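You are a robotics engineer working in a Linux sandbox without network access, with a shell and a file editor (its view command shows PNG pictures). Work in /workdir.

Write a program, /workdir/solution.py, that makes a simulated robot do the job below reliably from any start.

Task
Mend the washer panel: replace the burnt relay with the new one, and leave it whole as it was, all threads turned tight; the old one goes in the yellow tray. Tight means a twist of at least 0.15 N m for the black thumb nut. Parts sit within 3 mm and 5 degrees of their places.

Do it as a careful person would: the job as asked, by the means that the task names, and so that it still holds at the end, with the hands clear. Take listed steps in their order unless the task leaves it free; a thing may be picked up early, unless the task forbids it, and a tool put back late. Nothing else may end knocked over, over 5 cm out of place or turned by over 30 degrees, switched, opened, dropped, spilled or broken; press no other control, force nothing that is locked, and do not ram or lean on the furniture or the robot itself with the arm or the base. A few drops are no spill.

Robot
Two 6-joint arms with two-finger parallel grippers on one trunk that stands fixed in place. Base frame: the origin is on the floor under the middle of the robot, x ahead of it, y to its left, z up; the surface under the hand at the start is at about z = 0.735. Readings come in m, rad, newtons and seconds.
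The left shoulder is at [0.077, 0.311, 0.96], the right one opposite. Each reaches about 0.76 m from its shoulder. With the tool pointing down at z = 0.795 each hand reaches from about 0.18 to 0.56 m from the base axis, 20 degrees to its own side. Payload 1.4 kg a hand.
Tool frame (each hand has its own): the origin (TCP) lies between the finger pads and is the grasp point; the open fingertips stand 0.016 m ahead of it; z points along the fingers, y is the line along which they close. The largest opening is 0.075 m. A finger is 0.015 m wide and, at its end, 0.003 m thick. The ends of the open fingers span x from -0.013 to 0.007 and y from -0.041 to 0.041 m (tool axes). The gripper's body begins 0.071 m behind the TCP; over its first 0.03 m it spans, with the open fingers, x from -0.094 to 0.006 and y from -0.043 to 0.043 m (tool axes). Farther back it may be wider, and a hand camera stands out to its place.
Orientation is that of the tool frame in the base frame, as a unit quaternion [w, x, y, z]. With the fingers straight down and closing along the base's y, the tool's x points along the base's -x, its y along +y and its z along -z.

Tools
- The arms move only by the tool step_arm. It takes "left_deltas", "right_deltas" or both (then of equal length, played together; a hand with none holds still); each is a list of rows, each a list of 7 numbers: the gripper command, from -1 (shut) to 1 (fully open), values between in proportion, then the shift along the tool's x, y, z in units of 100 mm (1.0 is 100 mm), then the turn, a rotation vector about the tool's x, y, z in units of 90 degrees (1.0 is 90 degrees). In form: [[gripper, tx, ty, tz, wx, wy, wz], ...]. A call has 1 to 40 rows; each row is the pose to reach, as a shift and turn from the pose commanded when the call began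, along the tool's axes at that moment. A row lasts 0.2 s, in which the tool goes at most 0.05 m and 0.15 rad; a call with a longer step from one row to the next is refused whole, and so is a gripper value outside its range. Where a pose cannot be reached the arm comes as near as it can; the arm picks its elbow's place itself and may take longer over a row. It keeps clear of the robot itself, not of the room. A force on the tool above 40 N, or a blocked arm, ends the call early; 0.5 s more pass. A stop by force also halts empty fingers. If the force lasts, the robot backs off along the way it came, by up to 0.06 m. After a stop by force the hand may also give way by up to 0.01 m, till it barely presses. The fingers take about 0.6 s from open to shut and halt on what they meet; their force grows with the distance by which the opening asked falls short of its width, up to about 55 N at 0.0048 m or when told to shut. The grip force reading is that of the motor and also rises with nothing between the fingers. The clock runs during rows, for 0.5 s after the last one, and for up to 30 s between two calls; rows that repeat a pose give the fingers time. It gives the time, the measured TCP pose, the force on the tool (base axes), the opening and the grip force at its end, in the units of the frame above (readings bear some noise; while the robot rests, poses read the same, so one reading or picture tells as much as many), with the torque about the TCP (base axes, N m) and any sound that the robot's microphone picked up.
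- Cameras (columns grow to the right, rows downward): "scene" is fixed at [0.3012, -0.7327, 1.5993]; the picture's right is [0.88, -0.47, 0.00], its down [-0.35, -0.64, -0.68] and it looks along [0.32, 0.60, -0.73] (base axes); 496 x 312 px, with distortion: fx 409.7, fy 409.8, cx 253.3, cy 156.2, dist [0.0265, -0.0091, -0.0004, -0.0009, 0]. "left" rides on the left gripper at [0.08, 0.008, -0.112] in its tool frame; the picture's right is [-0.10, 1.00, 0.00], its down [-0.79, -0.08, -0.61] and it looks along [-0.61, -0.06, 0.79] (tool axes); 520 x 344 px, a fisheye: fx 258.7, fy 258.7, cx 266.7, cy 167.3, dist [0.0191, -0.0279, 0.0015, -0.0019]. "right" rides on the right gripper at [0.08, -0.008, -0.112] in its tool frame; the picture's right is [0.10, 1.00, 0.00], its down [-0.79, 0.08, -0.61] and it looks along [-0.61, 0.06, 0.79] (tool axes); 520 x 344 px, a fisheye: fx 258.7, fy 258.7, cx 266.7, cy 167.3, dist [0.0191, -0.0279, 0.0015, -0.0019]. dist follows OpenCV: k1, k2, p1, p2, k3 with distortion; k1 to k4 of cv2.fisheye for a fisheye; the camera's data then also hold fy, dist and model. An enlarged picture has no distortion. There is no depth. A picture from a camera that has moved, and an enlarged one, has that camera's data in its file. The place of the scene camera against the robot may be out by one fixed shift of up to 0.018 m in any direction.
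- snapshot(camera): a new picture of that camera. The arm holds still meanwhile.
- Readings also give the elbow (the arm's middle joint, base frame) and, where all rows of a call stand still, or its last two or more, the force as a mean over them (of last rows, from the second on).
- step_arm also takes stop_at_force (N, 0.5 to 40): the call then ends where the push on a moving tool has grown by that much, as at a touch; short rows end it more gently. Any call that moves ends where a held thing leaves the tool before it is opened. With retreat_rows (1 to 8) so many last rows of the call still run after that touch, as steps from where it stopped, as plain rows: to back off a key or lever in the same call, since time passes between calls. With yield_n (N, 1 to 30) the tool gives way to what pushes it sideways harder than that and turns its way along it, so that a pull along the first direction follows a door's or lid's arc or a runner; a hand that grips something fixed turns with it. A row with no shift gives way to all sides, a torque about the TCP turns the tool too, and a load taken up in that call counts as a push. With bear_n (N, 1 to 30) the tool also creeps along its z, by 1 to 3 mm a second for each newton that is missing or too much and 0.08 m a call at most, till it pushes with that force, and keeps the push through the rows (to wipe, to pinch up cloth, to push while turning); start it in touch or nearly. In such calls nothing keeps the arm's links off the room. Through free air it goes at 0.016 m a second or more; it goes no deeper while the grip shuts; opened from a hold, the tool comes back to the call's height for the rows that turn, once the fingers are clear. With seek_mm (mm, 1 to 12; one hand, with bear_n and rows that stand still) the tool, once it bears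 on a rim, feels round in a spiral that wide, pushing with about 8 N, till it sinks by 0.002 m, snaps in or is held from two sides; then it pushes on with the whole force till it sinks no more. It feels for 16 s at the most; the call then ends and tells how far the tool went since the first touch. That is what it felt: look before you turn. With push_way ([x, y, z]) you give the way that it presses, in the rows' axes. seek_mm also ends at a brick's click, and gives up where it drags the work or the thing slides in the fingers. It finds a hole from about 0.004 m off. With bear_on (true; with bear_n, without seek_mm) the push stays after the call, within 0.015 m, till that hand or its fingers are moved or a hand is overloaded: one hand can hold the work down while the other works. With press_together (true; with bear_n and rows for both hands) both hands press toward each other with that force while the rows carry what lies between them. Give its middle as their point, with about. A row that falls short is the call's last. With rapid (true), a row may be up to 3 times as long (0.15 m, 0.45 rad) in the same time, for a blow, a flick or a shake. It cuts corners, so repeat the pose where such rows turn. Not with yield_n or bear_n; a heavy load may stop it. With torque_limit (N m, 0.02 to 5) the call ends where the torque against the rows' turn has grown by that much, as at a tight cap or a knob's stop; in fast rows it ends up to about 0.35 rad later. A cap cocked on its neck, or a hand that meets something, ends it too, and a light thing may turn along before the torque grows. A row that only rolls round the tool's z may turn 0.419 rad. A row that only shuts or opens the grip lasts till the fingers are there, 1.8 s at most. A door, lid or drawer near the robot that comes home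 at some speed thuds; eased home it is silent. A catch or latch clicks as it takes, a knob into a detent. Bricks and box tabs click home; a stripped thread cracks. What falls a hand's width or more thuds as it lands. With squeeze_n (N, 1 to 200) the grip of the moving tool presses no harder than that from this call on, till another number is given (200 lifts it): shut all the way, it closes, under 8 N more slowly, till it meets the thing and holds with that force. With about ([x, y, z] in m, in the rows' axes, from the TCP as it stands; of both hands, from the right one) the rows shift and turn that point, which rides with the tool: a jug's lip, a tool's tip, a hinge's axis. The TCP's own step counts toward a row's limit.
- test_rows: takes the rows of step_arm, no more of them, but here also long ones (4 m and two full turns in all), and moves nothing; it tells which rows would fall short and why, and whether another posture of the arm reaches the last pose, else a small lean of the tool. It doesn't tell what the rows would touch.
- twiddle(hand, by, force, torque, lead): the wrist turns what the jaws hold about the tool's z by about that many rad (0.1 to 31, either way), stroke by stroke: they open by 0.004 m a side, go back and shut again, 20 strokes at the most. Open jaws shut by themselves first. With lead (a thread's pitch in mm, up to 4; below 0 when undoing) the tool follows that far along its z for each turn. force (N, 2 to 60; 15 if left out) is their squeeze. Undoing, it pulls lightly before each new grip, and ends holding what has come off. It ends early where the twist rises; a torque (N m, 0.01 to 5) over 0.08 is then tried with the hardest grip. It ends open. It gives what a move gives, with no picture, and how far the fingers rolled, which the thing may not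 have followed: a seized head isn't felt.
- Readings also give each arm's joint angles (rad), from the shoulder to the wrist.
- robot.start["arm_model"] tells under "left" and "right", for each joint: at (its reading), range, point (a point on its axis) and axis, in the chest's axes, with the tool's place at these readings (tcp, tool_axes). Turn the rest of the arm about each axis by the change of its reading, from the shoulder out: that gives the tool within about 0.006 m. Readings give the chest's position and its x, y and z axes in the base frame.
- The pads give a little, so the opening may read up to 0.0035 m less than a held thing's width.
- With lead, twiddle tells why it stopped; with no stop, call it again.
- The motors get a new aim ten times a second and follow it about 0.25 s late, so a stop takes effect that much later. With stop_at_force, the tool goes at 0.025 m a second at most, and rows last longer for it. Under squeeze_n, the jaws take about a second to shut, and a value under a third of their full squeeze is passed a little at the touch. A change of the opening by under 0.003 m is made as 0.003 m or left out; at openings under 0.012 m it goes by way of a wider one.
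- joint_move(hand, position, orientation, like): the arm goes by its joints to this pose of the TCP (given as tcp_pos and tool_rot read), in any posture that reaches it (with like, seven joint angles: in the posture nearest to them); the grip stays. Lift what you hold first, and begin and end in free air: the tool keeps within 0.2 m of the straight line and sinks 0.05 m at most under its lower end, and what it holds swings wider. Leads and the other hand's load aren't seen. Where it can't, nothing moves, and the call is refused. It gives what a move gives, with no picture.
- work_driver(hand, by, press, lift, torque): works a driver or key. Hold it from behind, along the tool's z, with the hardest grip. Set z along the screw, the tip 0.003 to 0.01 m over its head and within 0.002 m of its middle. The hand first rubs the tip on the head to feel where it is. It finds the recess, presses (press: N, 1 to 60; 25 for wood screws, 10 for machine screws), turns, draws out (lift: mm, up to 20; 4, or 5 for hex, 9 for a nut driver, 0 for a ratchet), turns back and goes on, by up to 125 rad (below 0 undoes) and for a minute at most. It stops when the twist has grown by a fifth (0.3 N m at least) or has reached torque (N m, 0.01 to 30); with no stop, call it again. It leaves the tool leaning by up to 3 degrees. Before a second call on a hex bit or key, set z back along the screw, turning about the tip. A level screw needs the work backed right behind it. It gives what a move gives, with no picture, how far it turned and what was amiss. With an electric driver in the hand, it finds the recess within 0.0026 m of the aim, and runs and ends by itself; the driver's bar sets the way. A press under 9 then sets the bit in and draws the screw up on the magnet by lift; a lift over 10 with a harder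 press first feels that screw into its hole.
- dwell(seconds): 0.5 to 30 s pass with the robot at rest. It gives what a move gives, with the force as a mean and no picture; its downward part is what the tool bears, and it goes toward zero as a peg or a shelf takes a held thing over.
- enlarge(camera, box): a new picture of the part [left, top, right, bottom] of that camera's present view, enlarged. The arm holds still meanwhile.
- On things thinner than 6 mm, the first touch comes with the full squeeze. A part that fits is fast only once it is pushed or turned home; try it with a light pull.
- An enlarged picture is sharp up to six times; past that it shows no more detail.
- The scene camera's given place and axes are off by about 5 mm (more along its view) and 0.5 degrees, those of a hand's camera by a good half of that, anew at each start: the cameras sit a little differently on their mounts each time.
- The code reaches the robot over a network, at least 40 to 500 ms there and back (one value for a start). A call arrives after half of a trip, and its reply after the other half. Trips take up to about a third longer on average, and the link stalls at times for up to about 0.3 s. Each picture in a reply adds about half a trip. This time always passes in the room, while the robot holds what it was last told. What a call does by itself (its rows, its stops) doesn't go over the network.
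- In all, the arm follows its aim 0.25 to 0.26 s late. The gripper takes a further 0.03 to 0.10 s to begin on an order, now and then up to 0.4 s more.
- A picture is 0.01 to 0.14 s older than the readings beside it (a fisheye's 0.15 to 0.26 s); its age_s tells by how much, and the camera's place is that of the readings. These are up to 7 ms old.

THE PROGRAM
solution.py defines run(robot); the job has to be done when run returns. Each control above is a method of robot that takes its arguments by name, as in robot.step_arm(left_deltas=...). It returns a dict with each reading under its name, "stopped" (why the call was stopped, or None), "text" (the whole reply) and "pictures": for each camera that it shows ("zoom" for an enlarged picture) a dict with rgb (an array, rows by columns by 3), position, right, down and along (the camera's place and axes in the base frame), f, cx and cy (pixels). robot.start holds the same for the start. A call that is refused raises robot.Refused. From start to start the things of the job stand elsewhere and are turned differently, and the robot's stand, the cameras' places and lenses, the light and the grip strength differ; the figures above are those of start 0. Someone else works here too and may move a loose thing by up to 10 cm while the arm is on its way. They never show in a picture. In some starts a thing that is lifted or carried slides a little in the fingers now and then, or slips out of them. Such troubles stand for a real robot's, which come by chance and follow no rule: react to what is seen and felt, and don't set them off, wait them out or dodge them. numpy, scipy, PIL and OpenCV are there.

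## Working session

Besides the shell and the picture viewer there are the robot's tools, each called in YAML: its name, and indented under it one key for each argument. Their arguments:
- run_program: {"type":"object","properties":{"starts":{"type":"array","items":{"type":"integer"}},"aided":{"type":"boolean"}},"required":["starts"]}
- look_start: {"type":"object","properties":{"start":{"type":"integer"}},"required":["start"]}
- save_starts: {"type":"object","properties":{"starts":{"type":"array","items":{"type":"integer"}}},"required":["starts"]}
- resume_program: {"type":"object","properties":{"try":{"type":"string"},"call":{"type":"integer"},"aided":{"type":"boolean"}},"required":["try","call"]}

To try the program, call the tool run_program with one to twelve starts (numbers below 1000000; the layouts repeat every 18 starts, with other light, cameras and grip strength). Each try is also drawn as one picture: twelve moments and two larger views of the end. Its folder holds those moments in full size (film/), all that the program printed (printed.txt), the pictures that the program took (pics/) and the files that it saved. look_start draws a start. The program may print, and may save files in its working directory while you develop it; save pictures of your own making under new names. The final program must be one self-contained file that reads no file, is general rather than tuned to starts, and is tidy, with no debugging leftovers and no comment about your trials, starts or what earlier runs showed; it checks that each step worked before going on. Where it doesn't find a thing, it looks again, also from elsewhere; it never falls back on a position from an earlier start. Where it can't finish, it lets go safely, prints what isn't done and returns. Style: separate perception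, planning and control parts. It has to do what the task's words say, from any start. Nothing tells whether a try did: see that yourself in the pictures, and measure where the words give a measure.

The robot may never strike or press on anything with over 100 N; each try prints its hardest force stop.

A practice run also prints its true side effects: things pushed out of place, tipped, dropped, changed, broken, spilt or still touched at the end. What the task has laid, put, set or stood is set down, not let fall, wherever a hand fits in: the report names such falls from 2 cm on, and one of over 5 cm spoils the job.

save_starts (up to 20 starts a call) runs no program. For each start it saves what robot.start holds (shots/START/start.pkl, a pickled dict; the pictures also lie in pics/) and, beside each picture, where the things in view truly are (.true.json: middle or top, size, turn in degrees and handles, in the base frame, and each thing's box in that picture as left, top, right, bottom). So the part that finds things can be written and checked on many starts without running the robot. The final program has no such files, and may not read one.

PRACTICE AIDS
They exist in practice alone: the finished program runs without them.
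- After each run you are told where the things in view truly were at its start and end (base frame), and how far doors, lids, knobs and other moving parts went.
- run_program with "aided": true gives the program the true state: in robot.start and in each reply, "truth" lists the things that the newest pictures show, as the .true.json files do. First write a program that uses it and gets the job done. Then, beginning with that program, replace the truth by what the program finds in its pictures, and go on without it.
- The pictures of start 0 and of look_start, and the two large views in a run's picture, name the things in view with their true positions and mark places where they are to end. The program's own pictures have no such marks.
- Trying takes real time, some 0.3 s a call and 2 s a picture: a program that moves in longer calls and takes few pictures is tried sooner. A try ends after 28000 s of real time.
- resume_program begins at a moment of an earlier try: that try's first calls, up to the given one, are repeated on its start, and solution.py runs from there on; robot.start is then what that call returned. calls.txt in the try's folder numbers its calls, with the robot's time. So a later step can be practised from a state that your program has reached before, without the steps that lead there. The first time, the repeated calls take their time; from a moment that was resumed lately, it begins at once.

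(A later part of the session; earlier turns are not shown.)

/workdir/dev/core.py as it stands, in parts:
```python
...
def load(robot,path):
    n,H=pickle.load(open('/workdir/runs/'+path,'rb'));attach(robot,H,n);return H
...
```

View /tmp/m.png

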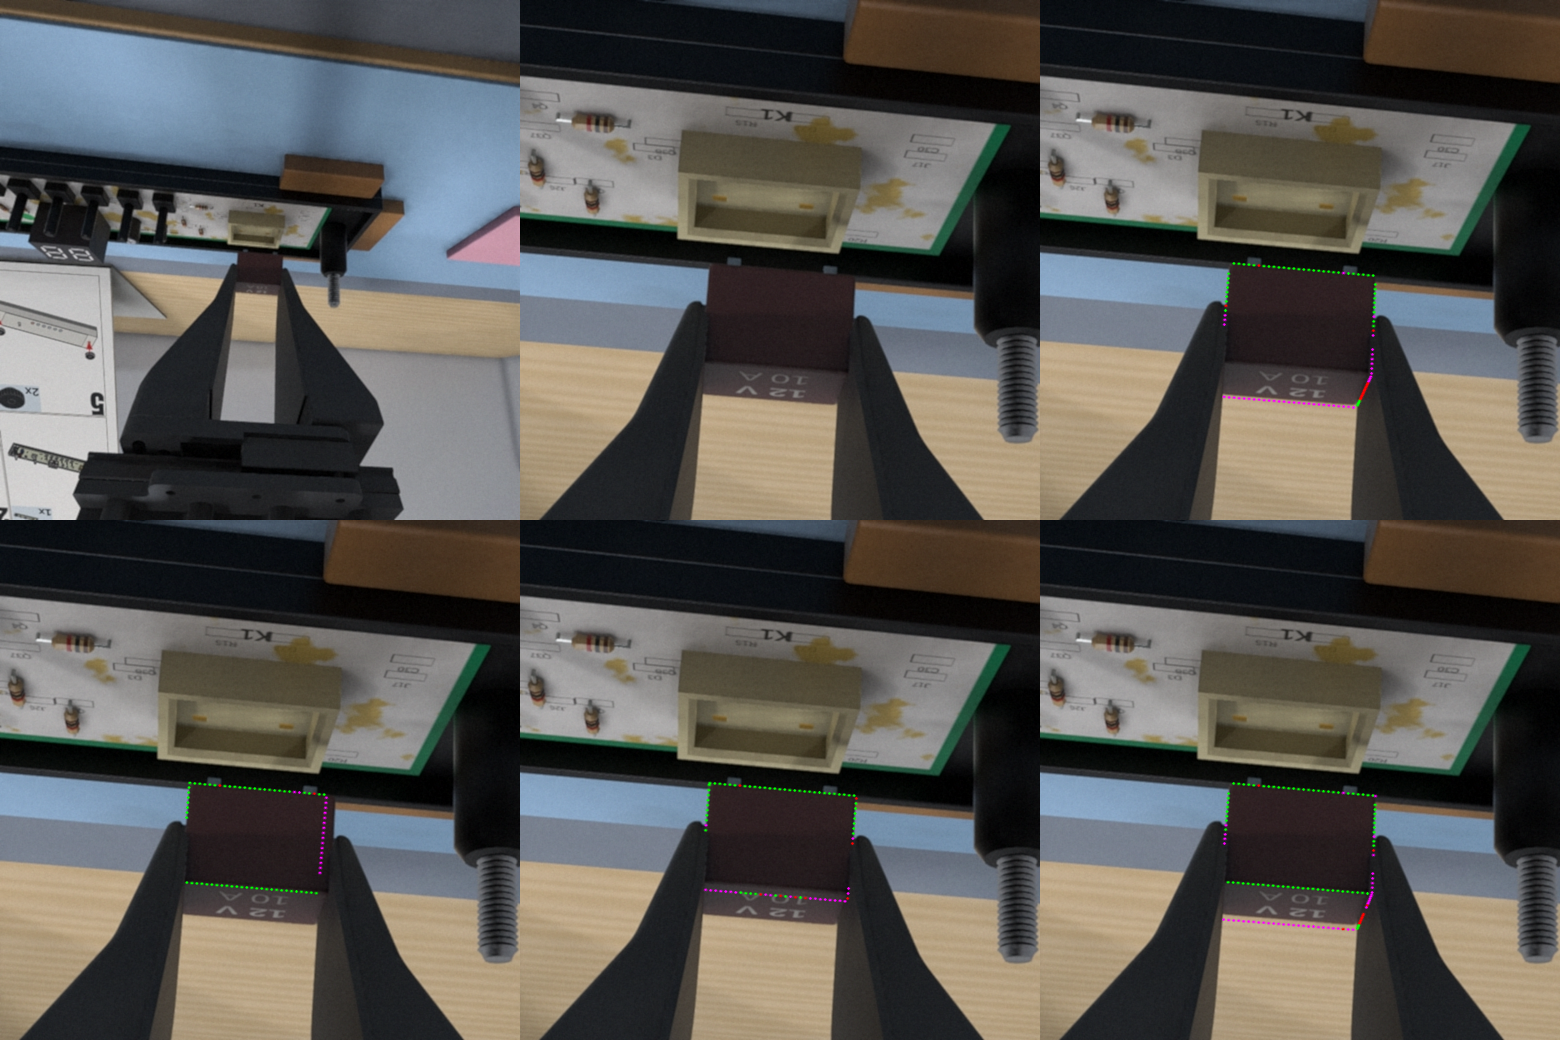

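```bash
cd /workdir; cat src/c_edges.py | sed -n 1,308p
```

```text
# ======================================================================================
# Perception: matching shapes to pictures (all in the camera's frame)
# ======================================================================================

HUE_FIRST = (np.eye(3) - 0.6 / 3).astype(np.float32)      # plays brightness down, and shadows with it
SHADOW = 0.45                                             # share of the light left in a shadow
BLOOM = 0.3                                               # px by which light spreads into dark
SLACK = [0.6 * MM, 0.6 * MM, 0.004]                       # how a part lies in a seat that has some play


class Picture:
    """An enlarged, hence undistorted, picture."""

    def __init__(self, data):
        self.rgb = data['rgb'].astype(np.float32)
        self.f = data['f']
        self.centre = np.array([data['cx'], data['cy']])
        self.size = np.array(self.rgb.shape[1::-1])

    def pixels(self, points):
        return points[..., :2] / points[..., 2:] * self.f + self.centre

    def rays(self, pixels):
        return np.c_[(pixels - self.centre) / self.f, np.ones(len(pixels))]

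    def colours(self, pixels):
        pixels = pixels.astype(np.float32)
        return cv2.remap(self.rgb, pixels[..., 0], pixels[..., 1], cv2.INTER_LINEAR,
                         borderMode=cv2.BORDER_REPLICATE)


def camera_pose(data):
    return pose(squared(np.array([data['right'], data['down'], data['along']]).T), data['position'])


def cast(solids, rays):
    """Depth, index of the solid (-1 for none) and face normal that each ray meets."""
    depth, which, normal = np.full(len(rays), np.inf), np.full(len(rays), -1), np.zeros((len(rays), 3))
    for i, solid in enumerate(solids):
        z = solid.points[:, 2:]
        if z.max() < 0.01:
            continue
        near = np.arange(len(rays))
        if z.min() > 0.01:
            seen = solid.points[:, :2] / z
            near = near[((rays[:, :2] >= seen.min(0)) & (rays[:, :2] <= seen.max(0))).all(1)]
        if not len(near):
            continue
        slope = rays[near] @ solid.normals.T
        t = -solid.offsets / np.where(np.abs(slope) < 1e-12, 1e-12, slope)
        entries = np.where(slope < 0, t, -np.inf)
        face, entry = entries.argmax(1), entries.max(1)
        hit = (entry <= np.where(slope < 0, np.inf, t).min(1)) & (entry > 0) & (entry < depth[near])
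        near = near[hit]
        depth[near], which[near], normal[near] = entry[hit], i, solid.normals[face[hit]]
    return depth, which, normal


def shade(solids, which, normal, up):
    colours = np.array([solid.colour for solid in solids] + [MAT])
    return colours[which] * np.where(which < 0, 1, 0.68 + 0.32 * (normal @ up))[:, None]


def outline(picture, solids, others, up, step=7.0):
    """Points on the solids' visible edges, their normals in the picture, the colour steps there and their solids.

    Each has two steps: with what lies behind the edge lit, and in shadow. Zero stands for any step.
    """
    points, ways, owner = [np.zeros((0, 3))], [np.zeros((0, 3))], [np.zeros(0, int)]
    for i, solid in enumerate(solids):
        if solid.dull:
            continue
        front = solid.offsets[solid.edges[:, 2:]] > 0
        shown = (front[:, 0] != front[:, 1]) | (front[:, 0] & solid.crease)
        a, b = solid.points[solid.edges[shown, 0]], solid.points[solid.edges[shown, 1]]
        if not len(a):
            continue
        length = np.linalg.norm(b - a, axis=1) * picture.f / np.maximum((a[:, 2] + b[:, 2]) / 2, 0.12)
        ends = np.cumsum(length)
        marks = np.arange(step / 2, ends[-1], step)
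        k = np.searchsorted(ends, marks)
        points.append(b[k] + (a - b)[k] * ((ends[k] - marks) / length[k])[:, None])
        ways.append((b - a)[k])
        owner.append(np.full(len(k), i))
    points, ways, owner = np.vstack(points), np.vstack(ways), np.concatenate(owner)
    pixels = picture.pixels(points)
    keep = (points[:, 2] > 0.04) & ((pixels > 4) & (pixels < picture.size - 5)).all(1)
    points, ways, owner, pixels = points[keep], ways[keep], owner[keep], pixels[keep]
    along = ways[:, :2] - points[:, :2] / points[:, 2:] * ways[:, 2:]
    normals = along[:, ::-1] * [-1, 1] / (np.linalg.norm(along, axis=1)[:, None] + 1e-12)
    probes = pixels + np.array([-2.5, -0.15, 0.15, 2.5])[:, None, None] * normals
    everything = solids + others
    depth, which, faces = cast(everything, picture.rays(probes.reshape(-1, 2)))
    colour = shade(everything, which, faces, up).reshape(4, -1, 3)
    behind = depth.reshape(4, -1)[1:3] - points[:, 2]
    own = (which.reshape(4, -1)[1:3] == owner) & (behind < MM)
    steps = np.linalg.norm(np.diff(colour, axis=0), axis=2)
    shiny = np.array([solid.shiny for solid in solids])[owner]
    keep = own.any(0) & (behind.min(0) > -MM) & (steps[0] < 25) & ((steps[1] > 40) | shiny) & (steps[2] < 25)
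    dimmed = colour[1:3] * np.where(own, 1, SHADOW)[..., None]
    jumps = np.stack([colour[2] - colour[1], dimmed[1] - dimmed[0]], 1) * ~shiny[:, None, None]
    return points[keep], normals[keep], jumps[keep], owner[keep]


def find_edges(picture, pixels, normals, jumps, reach):
    """How far along each normal the expected colour step lies, and how well it shows (0 to 1)."""
    offsets = np.arange(-reach - 4, reach + 4.1)
    line = pixels[:, None] + offsets[None, :, None] * normals[:, None]
    aside = (normals[:, ::-1] * [1, -1])[:, None]
    profile = sum(picture.colours(line + k * aside) for k in range(-2, 3)) / 5
    slope = gaussian_filter1d(profile @ HUE_FIRST, 1.1, axis=1, order=1)[:, 3:-3]
    jumps = jumps @ HUE_FIRST
    offsets = offsets[4:-4]
    size, change = np.linalg.norm(jumps, axis=2, keepdims=True), np.linalg.norm(slope, axis=2)[:, None]
    rise = np.where(size > 0, np.einsum('nrc,nkc->nkr', slope, jumps / (size + 1e-6)), change)
    before, here, after = rise[..., :-2], rise[..., 1:-1], rise[..., 2:]
    likeness = here / (change[..., 1:-1] + 1e-6)
    strength = np.clip(here / (0.12 * np.maximum(size, [[20], [40]])), 0, 1)
    peak = (here >= before) & (here > after) & (likeness > [[0.55], [0.7]]) & (here > 1.2) & (strength > 0.25)
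    strength *= [[1], [0.7]]
    score = peak * strength * likeness * np.exp(-0.5 * (offsets / reach) ** 2)
    best = np.arange(len(pixels)), *np.unravel_index(score.reshape(len(pixels), -1).argmax(1), score.shape[1:])
    a, b, c = before[best], here[best], after[best]
    found = score[best] > 0
    distance = offsets[best[2]] + 0.5 * (a - c) / np.minimum(a - 2 * b + c, -1e-6) + BLOOM * np.sign(jumps[:, 0].sum(1))
    return distance * found, strength[best] * found


class Match:
    """A fitted pose; count edge points, a share of all that should show, agree with it."""

    def __init__(self, T, count=0, share=0.0, spread=None, slides=None):
        self.pose, self.count, self.share, self.spread, self.slides = T, count, share, spread, slides


def slid(slides):
    return [upright([x, y, 0], yaw) for x, y, yaw in slides.reshape(-1, 3)]


def fit_shape(pictures, solids, T, others, up, freedom, reaches=(10, 6, 3, 3), pivot=None, step=7.0, loose=()):
    """Refine the pose T of a shape. Freedom is how far it may stray along and about the pivot's axes.

    Each loose group of solids belongs to the shape, but may slide a little in its level plane.
    """
    pivot = np.eye(4) if pivot is None else pivot
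    prior, moved = np.diag(1 / np.r_[freedom, SLACK * len(loose)] ** 2), np.zeros(6 + 3 * len(loose))
    group = np.repeat(np.arange(-1, len(loose)), [len(solids), *map(len, loose)])
    for reach in reaches:
        shape, frame, rows = placed(solids, T), T @ pivot, []
        for body, slide in zip(loose, slid(moved[6:])):
            shape += placed(body, T @ slide)
        for picture in pictures:
            points, normals, jumps, owner = outline(picture, shape, others, up, step)
            if not len(points):
                continue
            span = max(3, round(reach * (picture.f / pictures[0].f) ** 0.7))
            distance, weight = find_edges(picture, picture.pixels(points), normals, jumps, span)
            pull = np.c_[normals, -(normals * points[:, :2]).sum(1) / points[:, 2]] * (picture.f / points[:, 2:])
            sliding = np.c_[pull @ T[:3, :2], np.cross(points - T[:3, 3], pull) @ T[:3, 2]]
            rows.append(np.column_stack([pull @ frame[:3, :3], np.cross(points - frame[:3, 3], pull) @ frame[:3, :3],
                                         *[sliding * (group[owner, None] == k) for k in range(len(loose))],
                                         distance, weight, np.full(len(points), span),
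                                         np.maximum(1.3, 0.35 * MM * picture.f / points[:, 2])]))
        if not rows:
            return Match(T)
        rows = np.vstack(rows)
        J, (distance, weight, span, tolerance) = rows[:, :-4], rows[:, -4:].T
        change = np.zeros(len(moved))
        for width in np.geomspace(0.6, 0.15, 8):
            trust = 0.4 * weight / (1 + ((distance - J @ change) / np.maximum(width * span, 0.7)) ** 2) ** 2
            information = J.T @ (J * trust[:, None]) + prior
            change = np.linalg.solve(information, J.T @ (trust * distance) - prior @ moved)
        moved += change
        T = frame @ twist(change[:6]) @ inverse(pivot)
    good = (weight > 0) & (np.abs(distance - J @ change) < tolerance)
    return Match(T, int(good.sum()), float(good.mean()), np.linalg.inv(information), moved[6:])


def sweep(picture, solids, starts, others, up, frame, ranges, keep=1, step=12.0, blur=2.5):
    """Try a grid of shifts and turns in the given frame from some poses; those whose edges match best."""
    soft = cv2.GaussianBlur(picture.rgb @ HUE_FIRST, (0, 0), blur)
    slopes = np.concatenate([cv2.Sobel(soft, -1, 1, 0), cv2.Sobel(soft, -1, 0, 1)], 2) / 8
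    slopes /= np.linalg.norm(slopes, axis=2, keepdims=True) + 4 / blur
    cells = np.stack(np.meshgrid(*[np.arange(np.size(r)) for r in ranges], indexing='ij'), -1).reshape(-1, 6)
    grid = np.stack([np.atleast_1d(r)[c] for r, c in zip(ranges, cells.T)], 1).astype(float)
    found = []
    for T in starts:
        points, normals, jumps, _ = outline(picture, placed(solids, T), others, up, step)
        jumps = jumps @ HUE_FIRST
        jumps *= [[1], [0.85]] / (np.linalg.norm(jumps, axis=2, keepdims=True) + 1e-6)
        wanted = np.concatenate([normals[:, None, :1] * jumps, normals[:, None, 1:] * jumps], 2).astype(np.float32)
        local, scores, shiny = carry(inverse(frame), points), [], ~jumps.any((1, 2))
        for part in np.array_split(grid, len(grid) // 500 + 1):
            tried = carry(frame, local @ rotation(part[:, 3:]).transpose(0, 2, 1) + part[:, None, :3])
            pixels = np.rint(picture.pixels(tried)).astype(int)
            inside = ((pixels >= 0) & (pixels < picture.size)).all(2)
            pixels = np.clip(pixels, 0, picture.size - 1)
            there = slopes[pixels[..., 1], pixels[..., 0]]
            agreement = np.maximum(*[np.einsum('knc,nc->kn', there, wanted[:, k]) for k in range(2)])
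            across = there[:, shiny, :3] * normals[shiny, :1] + there[:, shiny, 3:] * normals[shiny, 1:]
            agreement[:, shiny] = np.linalg.norm(across, axis=2)
            scores.append((np.maximum(agreement, 0) ** 2 * inside).sum(1) / (len(points) + 3))
        scores = np.concatenate(scores)
        for _ in range(keep):
            best = scores.argmax()
            found.append((scores[best], frame @ twist(grid[best]) @ inverse(frame) @ T))
            scores[np.abs(cells - cells[best]).max(1) <= 2] = -1
    return [T for _, T in sorted(found, key=lambda entry: -entry[0])[:keep]]


def likeness(rgb, colour):
    """How well colours agree, from 0 to 1. Brightness counts for little, as glare and shade change it."""
    difference = rgb - colour
    bright = difference.mean(-1)
    strength = np.linalg.norm(colour - colour.mean(-1, keepdims=True), axis=-1)
    hue = np.linalg.norm(difference - bright[..., None], axis=-1) / (10 + 0.3 * strength)
    return np.exp(-0.5 * (hue ** 2 + (bright / 55) ** 2))


def white_balance(picture, solids, up):
    """The gains that turn the picture's colours into the model's, judged on the board and the mat."""
    pixels = np.array(list(itertools.product(*[np.linspace(5, size - 6, 36) for size in picture.size])))
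    _, which, normal = cast(solids, picture.rays(pixels))
    model, seen = shade(solids, which, normal, up), picture.colours(pixels[None])[0]
    usable = (model.min(1) > 100) & (seen.max(1) < 250) & (seen[:, 2] > 0.95 * seen[:, 0]) & (seen.min(1) > 40)
    return np.median(model[usable] / seen[usable], axis=0) if usable.sum() > 30 else np.ones(3)


def blobs(score, footprint, yaws):
    """How well, and at which yaw, a footprint (corners, in cells) covers a high score and is ringed by a low one."""
    radius = int(np.linalg.norm(footprint, axis=1).max()) + 6
    best, turn = np.full(score.shape, -1.0, np.float32), np.zeros(score.shape)
    for yaw in yaws:
        inner = np.zeros((2 * radius + 1,) * 2, np.uint8)
        corners = (footprint @ rotation(UP * yaw)[:2, :2].T)[:, ::-1] + radius
        cv2.fillConvexPoly(inner, cv2.convexHull(np.rint(corners * 16).astype(np.int32)), 1, shift=4)
        ring = cv2.dilate(inner, np.ones((11, 11), np.uint8)) - cv2.dilate(inner, np.ones((3, 3), np.uint8))
        here = cv2.filter2D(score, -1, (inner / inner.sum() - ring / ring.sum()).astype(np.float32),
                            borderType=cv2.BORDER_CONSTANT)
        turn[here > best] = yaw
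        best = np.maximum(best, here)
    return best, turn


def circles(image, radius):
    """How well the edges about each cell run in a circle."""
    slope = cv2.Sobel(image, -1, 1, 0) + 1j * cv2.Sobel(image, -1, 0, 1)
    way = (slope ** 2).sum(2) / ((np.abs(slope) ** 2).sum(2) + 20 ** 2)
    marks = np.arange(-int(radius) - 3, int(radius) + 4)
    offset = marks + 1j * marks[:, None]
    ring = np.exp(-0.5 * (np.abs(offset) - radius) ** 2)
    return fftconvolve(way, ring / ring.sum() * np.exp(-2j * np.angle(offset)), 'same').real


def peaks(score, keep):
    """The cells of the highest peaks; one near the middle counts for more."""
    cells, radius = np.argwhere((score == maximum_filter(score, 11)) & (score > 0.06)), len(score) / 2
    worth = score[tuple(cells.T)] / (1 + ((cells / radius - 1) ** 2).sum(1))
    return [tuple(cells[k]) for k in np.argsort(-worth)[:keep]]


def read_print(picture, T, turns, reach=6):
    """How well the relay's print shows (up to 1), in light or shade, and the pose at which it does.

    It is sought at some turns from T, and within a reach of so many fifths of a millimetre.
    """
    sheet, found = np.zeros((61, 61), np.float32), []
    for stroke in RELAY_PRINT:
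        cv2.polylines(sheet, [np.int32(16 * (30 + np.array(stroke) * [5, -5]))], False, 1, shift=4)
    y, x = np.meshgrid(*[np.arange(30 + reach, -31 - reach, -1) * MM / 5] * 2)
    for turned in (T @ upright([0, 0, 0], turn) for turn in turns):
        green = picture.colours(picture.pixels(carry(turned, np.stack([x, y, np.full_like(x, 17 * MM)], -1))))[..., 1]
        ink = cv2.morphologyEx(np.log(green + 5), cv2.MORPH_TOPHAT, np.ones((11, 11)))
        blurred = [cv2.GaussianBlur(image, (0, 0), 1.5) for image in (ink, sheet)]
        _, score, _, (column, row) = cv2.minMaxLoc(cv2.matchTemplate(*blurred, cv2.TM_CCOEFF_NORMED))
        found.append((score, turned @ pose(None, np.array([reach - row, reach - column, 0]) * MM / 5)))
    return max(found, key=lambda entry: entry[0])


def facing(T, point, way=1):
    """How well, from 0 to 1, the camera sees a face of a part at T that looks up (1) or down (-1)."""
    sight = carry(T, point)
    return np.clip(5 * (-way * T[:3, 2] @ sight / np.linalg.norm(sight) - 0.15), 0, 1)


def relay_marks(picture, T, others):
    """How far the print and the pins speak for a relay at T (above 0) or against it. What is hidden says nothing."""
    pins = np.array([pin.points.mean(0) - UP * 0.6 * MM for pin in RELAY_PINS])
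    spots = pins[:, None] + np.array(list(itertools.product((-0.4, 0, 0.4), (-0.5, 0, 0.5), (-0.3, 0.3)))) * MM
    left, middle, right = (picture.colours(picture.pixels(carry(T, spots + [0, aside * MM, 0]))).mean(-1) + 5
                           for aside in (-2.2, 0, 2.2))
    contrast = np.log(middle / np.maximum(left, right)).max(1)
    pins = carry(T, pins)
    shown = cast(placed(NEW_RELAY[:1], T) + others, pins / pins[:, 2:])[0] > pins[:, 2]
    legible = np.clip((read_print(picture, T, (0, np.pi))[0] - 0.5) / 0.6, -0.5, 0.5)
    return facing(T, UP * 17 * MM) * legible + np.mean(shown * (np.clip(contrast / 0.3, 0, 1) - 0.5))


def opening_marks(edge, height, through, picture, T, others):
    """The same for a part with an opening in its bottom, which may go through to its top."""
    outward, worth = edge / np.linalg.norm(edge, axis=1)[:, None] * 1.3 * MM, 0.0
    for z, way, is_open in ((0, -1, True), (height, 1, through)):
        points = carry(T, np.array([edge - outward, edge + outward]) + UP * z)
        inner, outer = np.log(picture.colours(picture.pixels(points))[..., 0] + 10)
        shown = cast(others, points[0] / points[0, :, 2:])[0] > points[0, :, 2]
        contrast = np.clip((outer - inner) / 0.25, 0, 1)
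        worth += facing(T, UP * z, way) * np.mean(shown * (contrast - 0.5 if is_open else -0.5 * contrast))
    return worth
```

```bash
cd /workdir; cat src/b_shapes.py; python3 - <<'E'
import pickle
L=pickle.load(open('/workdir/runs/046_start251/log.pkl','rb'))
for e in L:
    if e['n'] in(258,259,262,266,272):
        print(e['n'],e['kind'],[t for t in e['r'].get('truth',[]) if t['name'] in('new relay','panel kit board')])
E
```

```text
# ======================================================================================
# Shapes of the kit and the gripper (mm)
# ======================================================================================

class Solid:
    """A convex lump of one colour. The edges of a dull one are not matched; a shiny one's may have any colour."""

    def __init__(self, corners, colour, dull=False, shiny=False):
        self.points = np.array(corners, float) * MM
        self.colour = np.array(colour, float)
        self.dull, self.shiny = dull, shiny
        hull = ConvexHull(self.points)
        planes, face = np.unique(np.round(hull.equations, 7) + 0.0, axis=0, return_inverse=True)
        self.normals, self.offsets = planes[:, :3], planes[:, 3]
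        self.edges = np.array([
            [*np.delete(triangle, k), face[i], face[j]]
            for i, triangle in enumerate(hull.simplices)
            for k, j in enumerate(hull.neighbors[i])
            if i < j and self.normals[face[i]] @ self.normals[face[j]] < 0.9999])
        self.crease = (self.normals[self.edges[:, 2]] * self.normals[self.edges[:, 3]]).sum(1) < 0.8

    def moved(self, T):
        other = copy.copy(self)
        other.points = carry(T, self.points)
        other.normals = self.normals @ T[:3, :3].T
        other.offsets = self.offsets - other.normals @ T[:3, 3]
        return other

    def distance(self, points):
        """A lower bound of each point's distance; below zero inside."""
        return (points @ self.normals.T + self.offsets).max(-1)

    def frame(self):
        """Points along the edges."""
        a, b = self.points[self.edges[:, 0]], self.points[self.edges[:, 1]]
        return np.vstack([a + (b - a) * s for s in np.linspace(0, 1, 9)])


def placed(solids, T):
    return [solid.moved(T) for solid in solids]


def resting(solids, turn):
    """The pose in which solids, so turned, touch the ground with the first one's middle over the origin."""
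    middle = turn @ solids[0].points.mean(0)
    return pose(turn, [-middle[0], -middle[1], -min((solid.points @ turn[2]).min() for solid in solids)])


def box(xs, ys, zs, colour, **more):
    return Solid([(x, y, z) for x in xs for y in ys for z in zs], colour, **more)


def drum(x, y, rings, colour, sides=32, **more):
    angles = np.arange(sides) * 2 * np.pi / sides
    return Solid([(x + r * np.cos(a), y + r * np.sin(a), z) for r, z in rings for a in angles], colour, **more)


def tray_wall(half_length, outside, side):
    """Corners of a wall with rounded ends: along it, across it and up."""
    return np.array([(end * (half_length - inset - a), side * (outside - inset - b), z) for end in (-1, 1)
                     for z, inset in ((0, 0.7), (21, 0)) for a, b in ((4.6, 0), (1.4, 1.4), (3.1, 2.6))])


MAT = (125, 132, 150)
BLACK = (35, 35, 38)
BROWN = (150, 108, 72)
STEEL = (190, 193, 198)
YELLOW = (225, 190, 40)
BUTTONS = (40, 25, 10, -5, -20, -35)
STUD_Y, SHAFT_Y, SOCKET_Y = 122, -66, 82

BOARD = [box((-80, 80), (-335, 335), (0, 8), (130, 95, 60), dull=True),
         box((-79, 79), (-334, 334), (8, 9), (140, 175, 215)),
         box((-25, 25), (200, 260), (9, 15), (235, 175, 200)),
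         box((-76, -60), (175, 285), (9, 9.2), (225, 225, 220)),
         *[box((-20, 20), (136 * s, 150 * s), (9, 17), BROWN) for s in (-1, 1)],
         *[box((30 * r, 42 * r), (90 * s, 130 * s), (9, 17), BROWN) for r in (-1, 1) for s in (-1, 1)]]
HOUSING = [box((-22.6, 22.6), (-115.1, 115.1), (15.4, 17), (15, 135, 75)),
           box((-28.8, 28.8), (-135, 135), (9, 11), BLACK),
           *[box((26.3 * s, 28.8 * s), (-135, 135), (9, 21), BLACK) for s in (-1, 1)],
           *[box((-28.8, 28.8), (132.5 * s, 135 * s), (9, 21), BLACK) for s in (-1, 1)],
           box((-20.55, 20.55), (-113, 113), (17, 17.1), (200, 198, 192)),
           box((-10.9, 10.9), (SOCKET_Y - 13.4, SOCKET_Y + 13.4), (17, 24.4), (190, 182, 132)),
           box((-2, 17.8), (-21.5, 5.4), (17, 38.7), (52, 50, 50)),
           *[box((-19.5, -10.5), (y - 4.5, y + 4.5), (17, 21.9), BLACK) for y in BUTTONS],
           *[drum(-15, y, [(2.05, 20), (2.05, 39.5)], BLACK, sides=8) for y in BUTTONS],
           *[drum(0, y, [(6.3, 11), (6.3, 40)], BLACK, sides=16) for y in (STUD_Y, -STUD_Y)],
           *[drum(0, y, [(3, 40), (3, 56), (2, 57)], (140, 142, 146), sides=16) for y in (STUD_Y, -STUD_Y, SHAFT_Y)],
           *[drum(x, y, [(3.5, 17), (3.5, top)], BLACK, sides=8, dull=True)
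             for x, y, top in ((9, 34, 28), (9, 19, 31), (12, -88, 29))],
           box((-7, 7), (SHAFT_Y - 7, SHAFT_Y + 7), (17, 24), STEEL, dull=True),
           drum(0, SHAFT_Y, [(4.5, 24), (4.5, 40)], STEEL, sides=8, dull=True),
           box((7, 20), (-109, -101), (17, 26), (130, 35, 40), dull=True),
           box((-16, -1), (-109, -101), (17, 26), (30, 70, 170), dull=True)]
FASCIA = [box((-29, 29), (-135, 135), (0, 24), (235, 237, 238)),
          box((-4, 20), (-25, 9), (24, 24.2), (45, 42, 45)),
          *[drum(-15, y, [(4.5, 24), (4.5, 24.5)], (125, 155, 200)) for y in BUTTONS[:-1]],
          drum(-15, BUTTONS[-1], [(4.5, 24), (4.5, 24.5)], (205, 55, 50))]
HOOD = [box((-13.9, 13.9), (-16.45, 16.45), (0, 23), (240, 165, 35))]
RELAY_PINS = [box((3.1 * r, 4.7 * r), (6.4 * s, 8 * s), (0, 2.2), STEEL, dull=True) for r in (-1, 1) for s in (-1, 1)]
NEW_RELAY = [box((-7.8, 7.8), (-10.3, 10.3), (2.2, 17), (95, 56, 56)), *RELAY_PINS]
OLD_RELAY = [box((-7.8, 7.8), (-10.3, 10.3), (2.2, 17), (48, 38, 40)), *RELAY_PINS]
RELAY_PRINT = [[(-5, 1.7), (-3, 1.7), (-4, 1.7), (-4, 5), (-4.9, 4.3)],           # the strokes of "12 V" over "10 A"
               [(-2.2, 4.3), (-1.3, 5), (-0.4, 4.2), (-2.3, 1.7), (-0.2, 1.7)], [(2, 5), (3.5, 1.6), (5, 5)],
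               [(-4.9, -5.1), (-2.9, -5.1), (-3.9, -5.1), (-3.9, -1.8), (-4.8, -2.4)],
               [(np.cos(a) - 1.3, 1.7 * np.sin(a) - 3.4) for a in np.linspace(0, 2 * np.pi, 13)],
               [(1.9, -5.2), (3.4, -1.8), (4.9, -5.2)], [(2.4, -4), (4.4, -4)]]
NUT = [drum(0, 0, [(12.4, 5), (12.4, 13), (10.5, 14)], BLACK), drum(0, 0, [(8, 0), (8, 5)], BLACK)]
KNOB = [drum(0, 0, [(16, 0), (16, 16.5), (14.5, 18)], (135, 136, 141), shiny=True)]
TRAY = [box((-38, 38), (-48, 48), (0, 3), YELLOW, dull=True),
        *[Solid(tray_wall(40.3, 50.5, s), YELLOW) for s in (-1, 1)],
        *[Solid(tray_wall(50.5, 40.3, s)[:, [1, 0, 2]], YELLOW) for s in (-1, 1)]]

STANDING = np.eye(4)
BOX_RESTS = [(90, 0), (90, 90), (180, 0)]        # degrees by which a part is tipped, and rolled before, when it lies
KNOB_RESTS = [(90, 0), (180, 0)]
NUT_RESTS = [(48.6, 0), *KNOB_RESTS]
BORE = np.array([3 * level(angle) for angle in np.arange(16) * np.pi / 8]) * MM           # the edges of openings
HOOD_MOUTH = np.array([(x * s, y * s, 0) for s in (-1, 1) for k in (-0.6, -0.2, 0.2, 0.6)
                       for x, y in ((11.4, 14 * k), (11.4 * k, 14))]) * MM

FULL_OPENING = 0.075
FINGER_TIP = [(6.1, 0, 15.7), (6.1, 2, 15.7), (6.5, 0, 14.7), (6.5, 2.7, 14.7), (-5.5, 0, 16), (-5.5, 2, 16),
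              (6, 0.3, -9), (4.7, 7.9, -9), (-29.7, 0.8, -9), (-29.7, 5, -9)]
FINGER_ROOT = [(6, 0.3, -9), (4.7, 7.9, -9), (-29.7, 0.8, -9), (-29.7, 5, -9),
               (6, 3, -52), (6, 30, -52), (-72, 3, -52), (-72, 20, -52)]
FINGERS = {side: [Solid([(x, side * y, z) for x, y, z in corners], BLACK, dull=dull)
                  for corners, dull in ((FINGER_TIP, False), (FINGER_ROOT, True))] for side in (-1, 1)}
PALM = box((-94, 10), (-75, 75), (-110, -50), BLACK, dull=True)
WRIST = box((-76, 0), (-36, 36), (-260, -110), BLACK, dull=True)
FINGER_BALLS = [(0, 2, 2, 7), (-12, 3, -4, 7), (-2, 4, -14, 9), (-22, 4, -14, 8), (-4, 7, -32, 12), (-26, 6, -32, 12),
                (-46, 6, -34, 11), (-8, 11, -56, 16), (-36, 11, -56, 16), (-64, 10, -56, 16), (-90, 8, -58, 13)]
BODY_BALLS = [*[(x, y, -78, 16) for x in (-6, -44, -84) for y in (-30, 30)], (-88, 0, -96, 16),
              (-44, 0, -100, 31), (-44, 0, -132, 32), (80, 0, -115, 24), (45, 0, -120, 10), (10, 0, -120, 10)]
JUTTING_BALLS = np.array([(80, 0, -115, 24), (-88, 36, -78, 12), (-88, -36, -78, 12)]) * MM      # low in a steep lean


def gripper(opening):
    """The gripper's solids in the tool's frame."""
    return [PALM, WRIST] + [solid.moved(pose(None, [0, side * opening / 2, 0]))
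                            for side, solids in FINGERS.items() for solid in solids]


258 step_arm [{'name': 'new relay', 'centre': [0.357, 0.227, 0.744], 'size': [0.021, 0.016, 0.017], 'yaw': -1.0, 'tilt': 0, 'foot_top_z': [0.735, 0.752]}, {'name': 'panel kit board', 'centre': [0.481, -0.015, 0.743], 'size': [0.67, 0.16, 0.017], 'yaw': -90.0, 'tilt': 0, 'foot_top_z': [0.735, 0.752]}]
259 step_arm [{'name': 'new relay', 'centre': [0.479, 0.07, 0.779], 'size': [0.021, 0.016, 0.017], 'yaw': -89.0, 'tilt': 0, 'foot_top_z': [0.77, 0.787]}, {'name': 'panel kit board', 'centre': [0.481, -0.015, 0.743], 'size': [0.67, 0.16, 0.017], 'yaw': -90.0, 'tilt': 0, 'foot_top_z': [0.735, 0.752]}]
262 enlarge [{'name': 'new relay', 'centre': [0.479, 0.07, 0.779], 'size': [0.021, 0.016, 0.017], 'yaw': -89.0, 'tilt': 0, 'foot_top_z': [0.77, 0.788]}, {'name': 'panel kit board', 'centre': [0.481, -0.015, 0.743], 'size': [0.67, 0.16, 0.017], 'yaw': -90.0, 'tilt': 0, 'foot_top_z': [0.735, 0.752]}]
266 enlarge [{'name': 'new relay', 'centre': [0.474, 0.068, 0.771], 'size': [0.021, 0.016, 0.017], 'yaw': -90.0, 'tilt': 20, 'foot_top_z': [0.76, 0.782]}, {'name': 'panel kit board', 'centre': [0.481, -0.015, 0.743], 'size': [0.67, 0.16, 0.017], 'yaw': -90.0, 'tilt': 0, 'foot_top_z': [0.735, 0.752]}]
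272 step_arm [{'name': 'new relay', 'centre': [0.471, 0.069, 0.771], 'size': [0.021, 0.016, 0.017], 'yaw': -90.0, 'tilt': 20, 'foot_top_z': [0.761, 0.782]}, {'name': 'panel kit board', 'centre': [0.481, -0.015, 0.743], 'size': [0.67, 0.16, 0.017], 'yaw': -90.0, 'tilt': 0, 'foot_top_z': [0.735, 0.752]}]
```

```bash
cd /workdir; awk '/###### 12/,/###### 13/' runs/046_start234/dev.txt | cut -c1-200 | head -120
```

```text
###### 12 do the left nut up
  [360] look l n=104 s=0.92 [ 0.5 -0.4  0.7 -2.2 -2.   0.4] 
     spot left nut True (array([-127.8,  183.4,    0.2]), 0) true ([-128.0, 183.0, 0.0], 10.0, 0)
 [363] close left nut True o 0.0239 [-127.8  183.3    0.2] ([-128.0, 183.0, 0.0], 10.0, 0)
  [367] look l n=624 s=0.80 [ 0.1 -0.3 -0.6 -3.   1.7 -2.3] [ 0.1 -1.3 -1.8  0.5 -1.3 -3.7]
     refit left nut n=133 s=0.99 [ -0.8   0.2   1.4  -0.6 -16.3   0.1] at [ -1.2 123.5  68.6]
  [371] look l n=623 s=0.81 [ 0.   0.1  0.2  0.4  0.3 -0.2] [ 0.1 -1.1 -0.6  0.5 -1.1 -2.9]
     refit left nut n=122 s=0.92 [-0.1  0.1  0.1  0.6 -2.7 -0. ] at [  2.2 120.9  63.3]
     trim False 4 [-0.5 -0.8 -1.3] -> [ 0.9 -0.4  0. ] [ 4. -2. -4.]
     trim True 2 [ 0.9 -0.4  0. ] -> [-0.3  0.2 -0.2] [ 8.  2. -4.]
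      [378] l F [-9.8  3.7  1.8] lag [  1.  34. -10.   5.   1.   1.] o 0.0239 ([1.3, 120.4, 57.8], ([1.0, 120.0, 57.0], 10.0, 1))
      [379] l F [ 6.8 -3.3  5.4] lag [  4.   9.  32. -35.  13.  -8.] o 0.0239 ([1.3, 119.4, 57.2], ([2.0, 120.0, 57.0], 10.0, 1))
      [380] l F [ 6.  -2.5  8.3] lag [  1.  30.  30. -13.   4.   0.] o 0.0239 ([1.4, 119.6, 56.3], ([2.0, 120.0, 57.0], 10.0, 1))
      [381] l F [ 4.2 -2.3  7.7] lag [ -0.  37.  29. -12.   4.   0.] o 0.0239 ([1.5, 119.5, 56.2], ([2.0, 120.0, 57.0], 10.0, 1))
      [382] l F [ 4.8 -0.9  8.1] lag [-0. 38. 27. -8.  4.  0.] o 0.0239 ([1.9, 119.4, 56.1], ([3.0, 120.0, 57.0], 10.0, 1))
      [383] l F [ 7.6 -3.5  8.8] lag [-0. 39. 24. -5.  2.  0.] o 0.0239 ([2.2, 119.4, 56.2], ([3.0, 119.0, 57.0], 10.0, 1))
      [384] l F [1.  0.2 5.6] lag [-1. 42. 18. 19.  2.  0.] o 0.0239 ([6.3, 117.5, 56.2], ([7.0, 118.0, 57.0], 10.0, 1))
      [385] l F [-1.4  1.2  4.9] lag [ 1. 33. 13. 39. -6.  0.] o 0.0239 ([9.4, 117.9, 52.6], ([10.0, 118.0, 52.0], 10.0, 0))
 [385] lower left nut True o 0.0239 [  9.4 117.9  52.6] ([10.0, 118.0, 52.0], 10.0, 0)
  [388] look l n=618 s=0.80 [ 0.3  0.5  0.8  1.6 -2.4 -0.4] 
     refit left nut n=131 s=0.97 [ 0.3 -0.1 -0.3  1.4  6.5 -0.1] at [ 10.  118.4  53. ]
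 [391] let_go left nut  o 0.0399 [  0.4 121.   51. ] ([12.0, 118.0, 47.0], 5.0, 24)
  [395] look l n=561 s=0.86 [-0.6  0.3 -0.1  3.   0.3 -6. ] 
     trim False 4 [-1.   0.9 -3.3] -> [-2.   0.8 -1.3] [ 3.  5. -3.]
 [416] spin left nut  o 0.0422 [  0.2 121.8  51. ] ([155.0, 164.0, 0.0], -85.0, 180)
 [420] tighten left nut False o 0.0415 [  0.2 121.8  51. ] ([155.0, 164.0, 0.0], -85.0, 180)
  [424] look l n=725 s=0.93 [ 0.6  0.1  0.7  1.7 -3.4 -4.8] [ 0.3 -0.  -1.2  1.2 -0.3 -0.6]
     offset left nut None s=0.07 ([155.0, 164.0, 0.0], -85.0, 180)
  [428] look l n=588 s=0.88 [-0.8  0.1 -0.1  1.9  1.  -4.3] 
     offset left nut None s=0.06 ([155.0, 164.0, 0.0], -85.0, 180)
  [432] look l n=552 s=0.87 [-1.1  0.3 -0.1  2.7 -0.1 -0.7] 
     offset left nut None s=0.07 ([155.0, 164.0, 0.0], -85.0, 180)
  [436] look l n=333 s=0.96 [-0.5  2.  -0.   4.3 -0.5  6.1] 
     spot left nut True (array([150.8, 164.3,   5.3]), 0, 'LYING180', 'tilt2') true ([155.0, 164.0, 0.0], -85.0, 180)
!!! [437] Trouble: the left nut is not tight in ['fasten']
== checkpoint t1 call 437 t=1160.6
  [443] look l n=0 s=0.00 LOST 
     spot left nut True (array([154.9, 165.5,   4.5]), 0, 'LYING180', 'tilt2') true ([155.0, 164.0, 0.0], -85.0, 180)
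 [449] close left nut False o 0.043 [154.9 165.5   4.5] ([155.0, 164.0, 0.0], -85.0, 180)
  [452] look l n=0 s=0.00 LOST 
     spot left nut True (array([167. , 162.3,   2.9]), 0, 'LYING180', 'tilt0') true ([155.0, 164.0, 0.0], -85.0, 180)
  [457] look l n=0 s=0.00 LOST 
     spot left nut True (array([167.3, 162.6,   4.3]), 0, 'LYING180', 'tilt0') true ([155.0, 164.0, 0.0], -85.0, 180)
     trim False 4 [ 0.   0.4 -1.8] -> [1.3 0.3 2.5] [-3. -5.  2.]
 [465] close left nut True o 0.0232 [167.2 162.    4.3] ([168.0, 161.0, 0.0], -90.0, 180)
 [471] let_go left nut  o 0.0392 [-127.   182.2    0. ] ([-127.0, 180.0, 0.0], -180.0, 180)
  [474] look l n=145 s=0.82 [ 2.  -0.9  0.7 -0.8 -3.7 -1.8] 
     spot left nut True (array([-128.1,  180.2,    1.7]), -90, 'LYING180', 'tilt2') true ([-127.0, 180.0, 0.0], -180.0, 180)
     trim False 4 [-0.6  0.6 -3.7] -> [-0.7  0.4 -3.7] [-2.  0. -0.]
 [484] close left nut False o 0.0431 [-128.1  180.2    1.7] ([-127.0, 194.0, 0.0], 168.0, 180)
  [487] look l n=132 s=0.81 [ 0.7 -0.7 -0.2 -2.5  0.5 -0.1] 
     spot left nut True (array([-128.3,  194.8,   -0.2]), -90, 'LYING180', 'tilt0') true ([-127.0, 194.0, 0.0], 168.0, 180)
  [491] look l n=117 s=0.78 [ 0.7 -0.5  1.1 -1.1 -4.   1.5] 
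     spot left nut True (array([-128.6,  193.9,    2.8]), -90, 'LYING180', 'tilt0') true ([-127.0, 194.0, 0.0], 168.0, 180)
 [494] close left nut True o 0.0231 [-128.2  194.     2.8] ([-126.0, 195.0, 0.0], 164.0, 180)
 [499] let_go left nut  o 0.039 [-126.9  179.1   12.1] ([-127.0, 186.0, 6.0], 90.0, 90)
  [502] look l n=224 s=0.97 [-0.4  0.1  0.8 -2.9 -5.2  0.7] 
     spot left nut True (array([-127.4,  182.2,    0.1]), -89, 'LYING90', 'tilt0') true ([-127.0, 186.0, 6.0], 90.0, 90)
  [509] look l n=134 s=0.74 [ 1.2 -0.   0.9  0.1 -4.5  1.2] 
     spot left nut True (array([-128.1,  183.3,    0.7]), -90, 'LYING90', 'tilt0') true ([-127.0, 186.0, 6.0], 90.0, 90)
 [513] close left nut True o 0.0233 [-128.5  183.3    0.7] ([-127.0, 186.0, 5.0], 90.0, 90)
 [518] let_go left nut  o 0.0393 [-125.3  170.5   10. ] ([-126.0, 185.0, 0.0], 14.0, 0)
  [521] look l n=217 s=0.96 [-0.7  0.5  0.6 -1.8 -4.3  0.6] 
     spot left nut True (array([-126.4,  184.5,    0.2]), -139, 'tilt0') true ([-126.0, 185.0, 0.0], 14.0, 0)
  [525] look l n=165 s=0.87 [-0.8  0.4 -1.1  2.5  3.7  1.8] 
     spot left nut True (array([-126.1,  184.2,    0.2]), -139, 'tilt0') true ([-126.0, 185.0, 0.0], 14.0, 0)
 [529] close left nut True o 0.0239 [-125.3  184.3    0.2] ([-125.0, 185.0, 0.0], 14.0, 0)
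  [534] look l n=425 s=0.81 [-0.9 -0.  -0.7  3.3 -1.  -3.6] 
     refit left nut n=141 s=1.00 [-0.1 -0.  -0.1  4.  -3.8  0.4] at [  0.5 124.1  69.2]
  [538] look l n=468 s=0.85 [-0.2 -0.5  0.5 -0.6 -0.5 -1.2] 
     refit left nut n=141 s=1.00 [ 0.1  0.1 -0.2  2.2 -0.2  0. ] at [  5.6 119.6  66.3]
     trim False 4 [-3.7  1.7 -4.3] -> [-0.3  0.3 -1.9] [ 2.  5. -5.]
     trim False 4 [-0.2  0.3 -1.9] -> [-2.4  1.4 -1.3] [ 6. 12. -5.]
     trim False 4 [-2.4  1.4 -1.3] -> [-1.7  1.  -1.2] [ 4.  9. -5.]
      [551] l F [-8.6  4.   2.2] lag [-0. 28. -2. -0.  1.  1.] o 0.0239 ([2.2, 121.0, 57.8], ([4.0, 121.0, 57.0], 154.0, 1))
      [552] l F [11.8 -5.2  2.8] lag [ -1. -12.  19. -20.   3. -12.] o 0.0239 ([3.1, 120.8, 58.1], ([4.0, 121.0, 57.0], 154.0, 0))
      [553] l F [-6.1  3.4  5.9] lag [ 0. 40. 18. -0.  0. -0.] o 0.0239 ([2.2, 121.3, 56.1], ([4.0, 121.0, 57.0], 154.0, 0))
      [554] l F [-0.4  0.8  4.4] lag [  1.  30.  14. -12.   6.   0.] o 0.0239 ([2.4, 121.1, 56.4], ([4.0, 121.0, 57.0], 154.0, 0))
      [555] l F [-7.6  3.2  5.3] lag [ 0. 41. 17.  0.  0. -0.] o 0.0239 ([2.2, 121.2, 56.1], ([4.0, 121.0, 57.0], 154.0, 0))
      [556] l F [-3.1  1.4  7.1] lag [-0. 39. 19. -2.  0. -0.] o 0.0239 ([2.3, 121.1, 56.2], ([4.0, 121.0, 57.0], 154.0, 0))
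      [557] l F [ 2.3 -1.5  6.7] lag [ 0. 38. 21. -2.  0. -0.] o 0.0239 ([2.6, 121.1, 56.5], ([4.0, 121.0, 57.0], 154.0, 0))
      [558] l F [-5.3  2.7  5.8] lag [ 2. 41. 18.  0.  0. -0.] o 0.0239 ([2.6, 121.3, 56.2], ([4.0, 121.0, 57.0], 154.0, 0))
      [559] l F [ 1.1 -0.5  6.1] lag [-1. 43. 13.  5.  0. -0.] o 0.0239 ([2.5, 121.1, 55.9], ([4.0, 121.0, 57.0], 154.0, 0))
      [560] l F [-12.7   5.8   0.5] lag [ -1.  24.  -1. -12.   4.  -0.] o 0.0239 ([0.0, 121.4, 51.6], ([1.0, 121.0, 51.0], 154.0, 0))
 [560] lower left nut True o 0.0239 [  0.  121.4  51.6] ([1.0, 121.0, 51.0], 154.0, 0)
  [563] look l n=517 s=0.86 [-0.1 -0.3  0.9  0.2 -4.5 -5.1] 
     refit left nut n=132 s=0.92 [ 0.   0.   0.1  1.1 -6.8 -0.2] at [  0.1 121.   52.7]
 [566] let_go left nut  o 0.0399 [  0.4 121.7  51. ] ([1.0, 121.0, 51.0], 154.0, 0)
  [570] look l n=567 s=0.88 [ 0.4  0.1 -0.4 -0.6  1.6 -2.9] 
 [587] spin left nut  o 0.0423 [  0.5 121.6  51. ] ([1.0, 122.0, 45.0], 141.0, 0)
 [598] tighten left nut True o 0.0418 [  0.5 121.6  51. ] ([1.0, 122.0, 45.0], 137.0, 0)
  [602] look l n=793 s=0.95 [-0.4 -0.6  0.4  4.2 -0.6  1.1] 
     offset left nut [-0.2 -0.3  1.6  9.5 -3.   0. ] s=0.75 ([1.0, 122.0, 45.0], 137.0, 0)
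== checkpoint 13 call 602 t=1582.2
###### 13 do the right nut up
```

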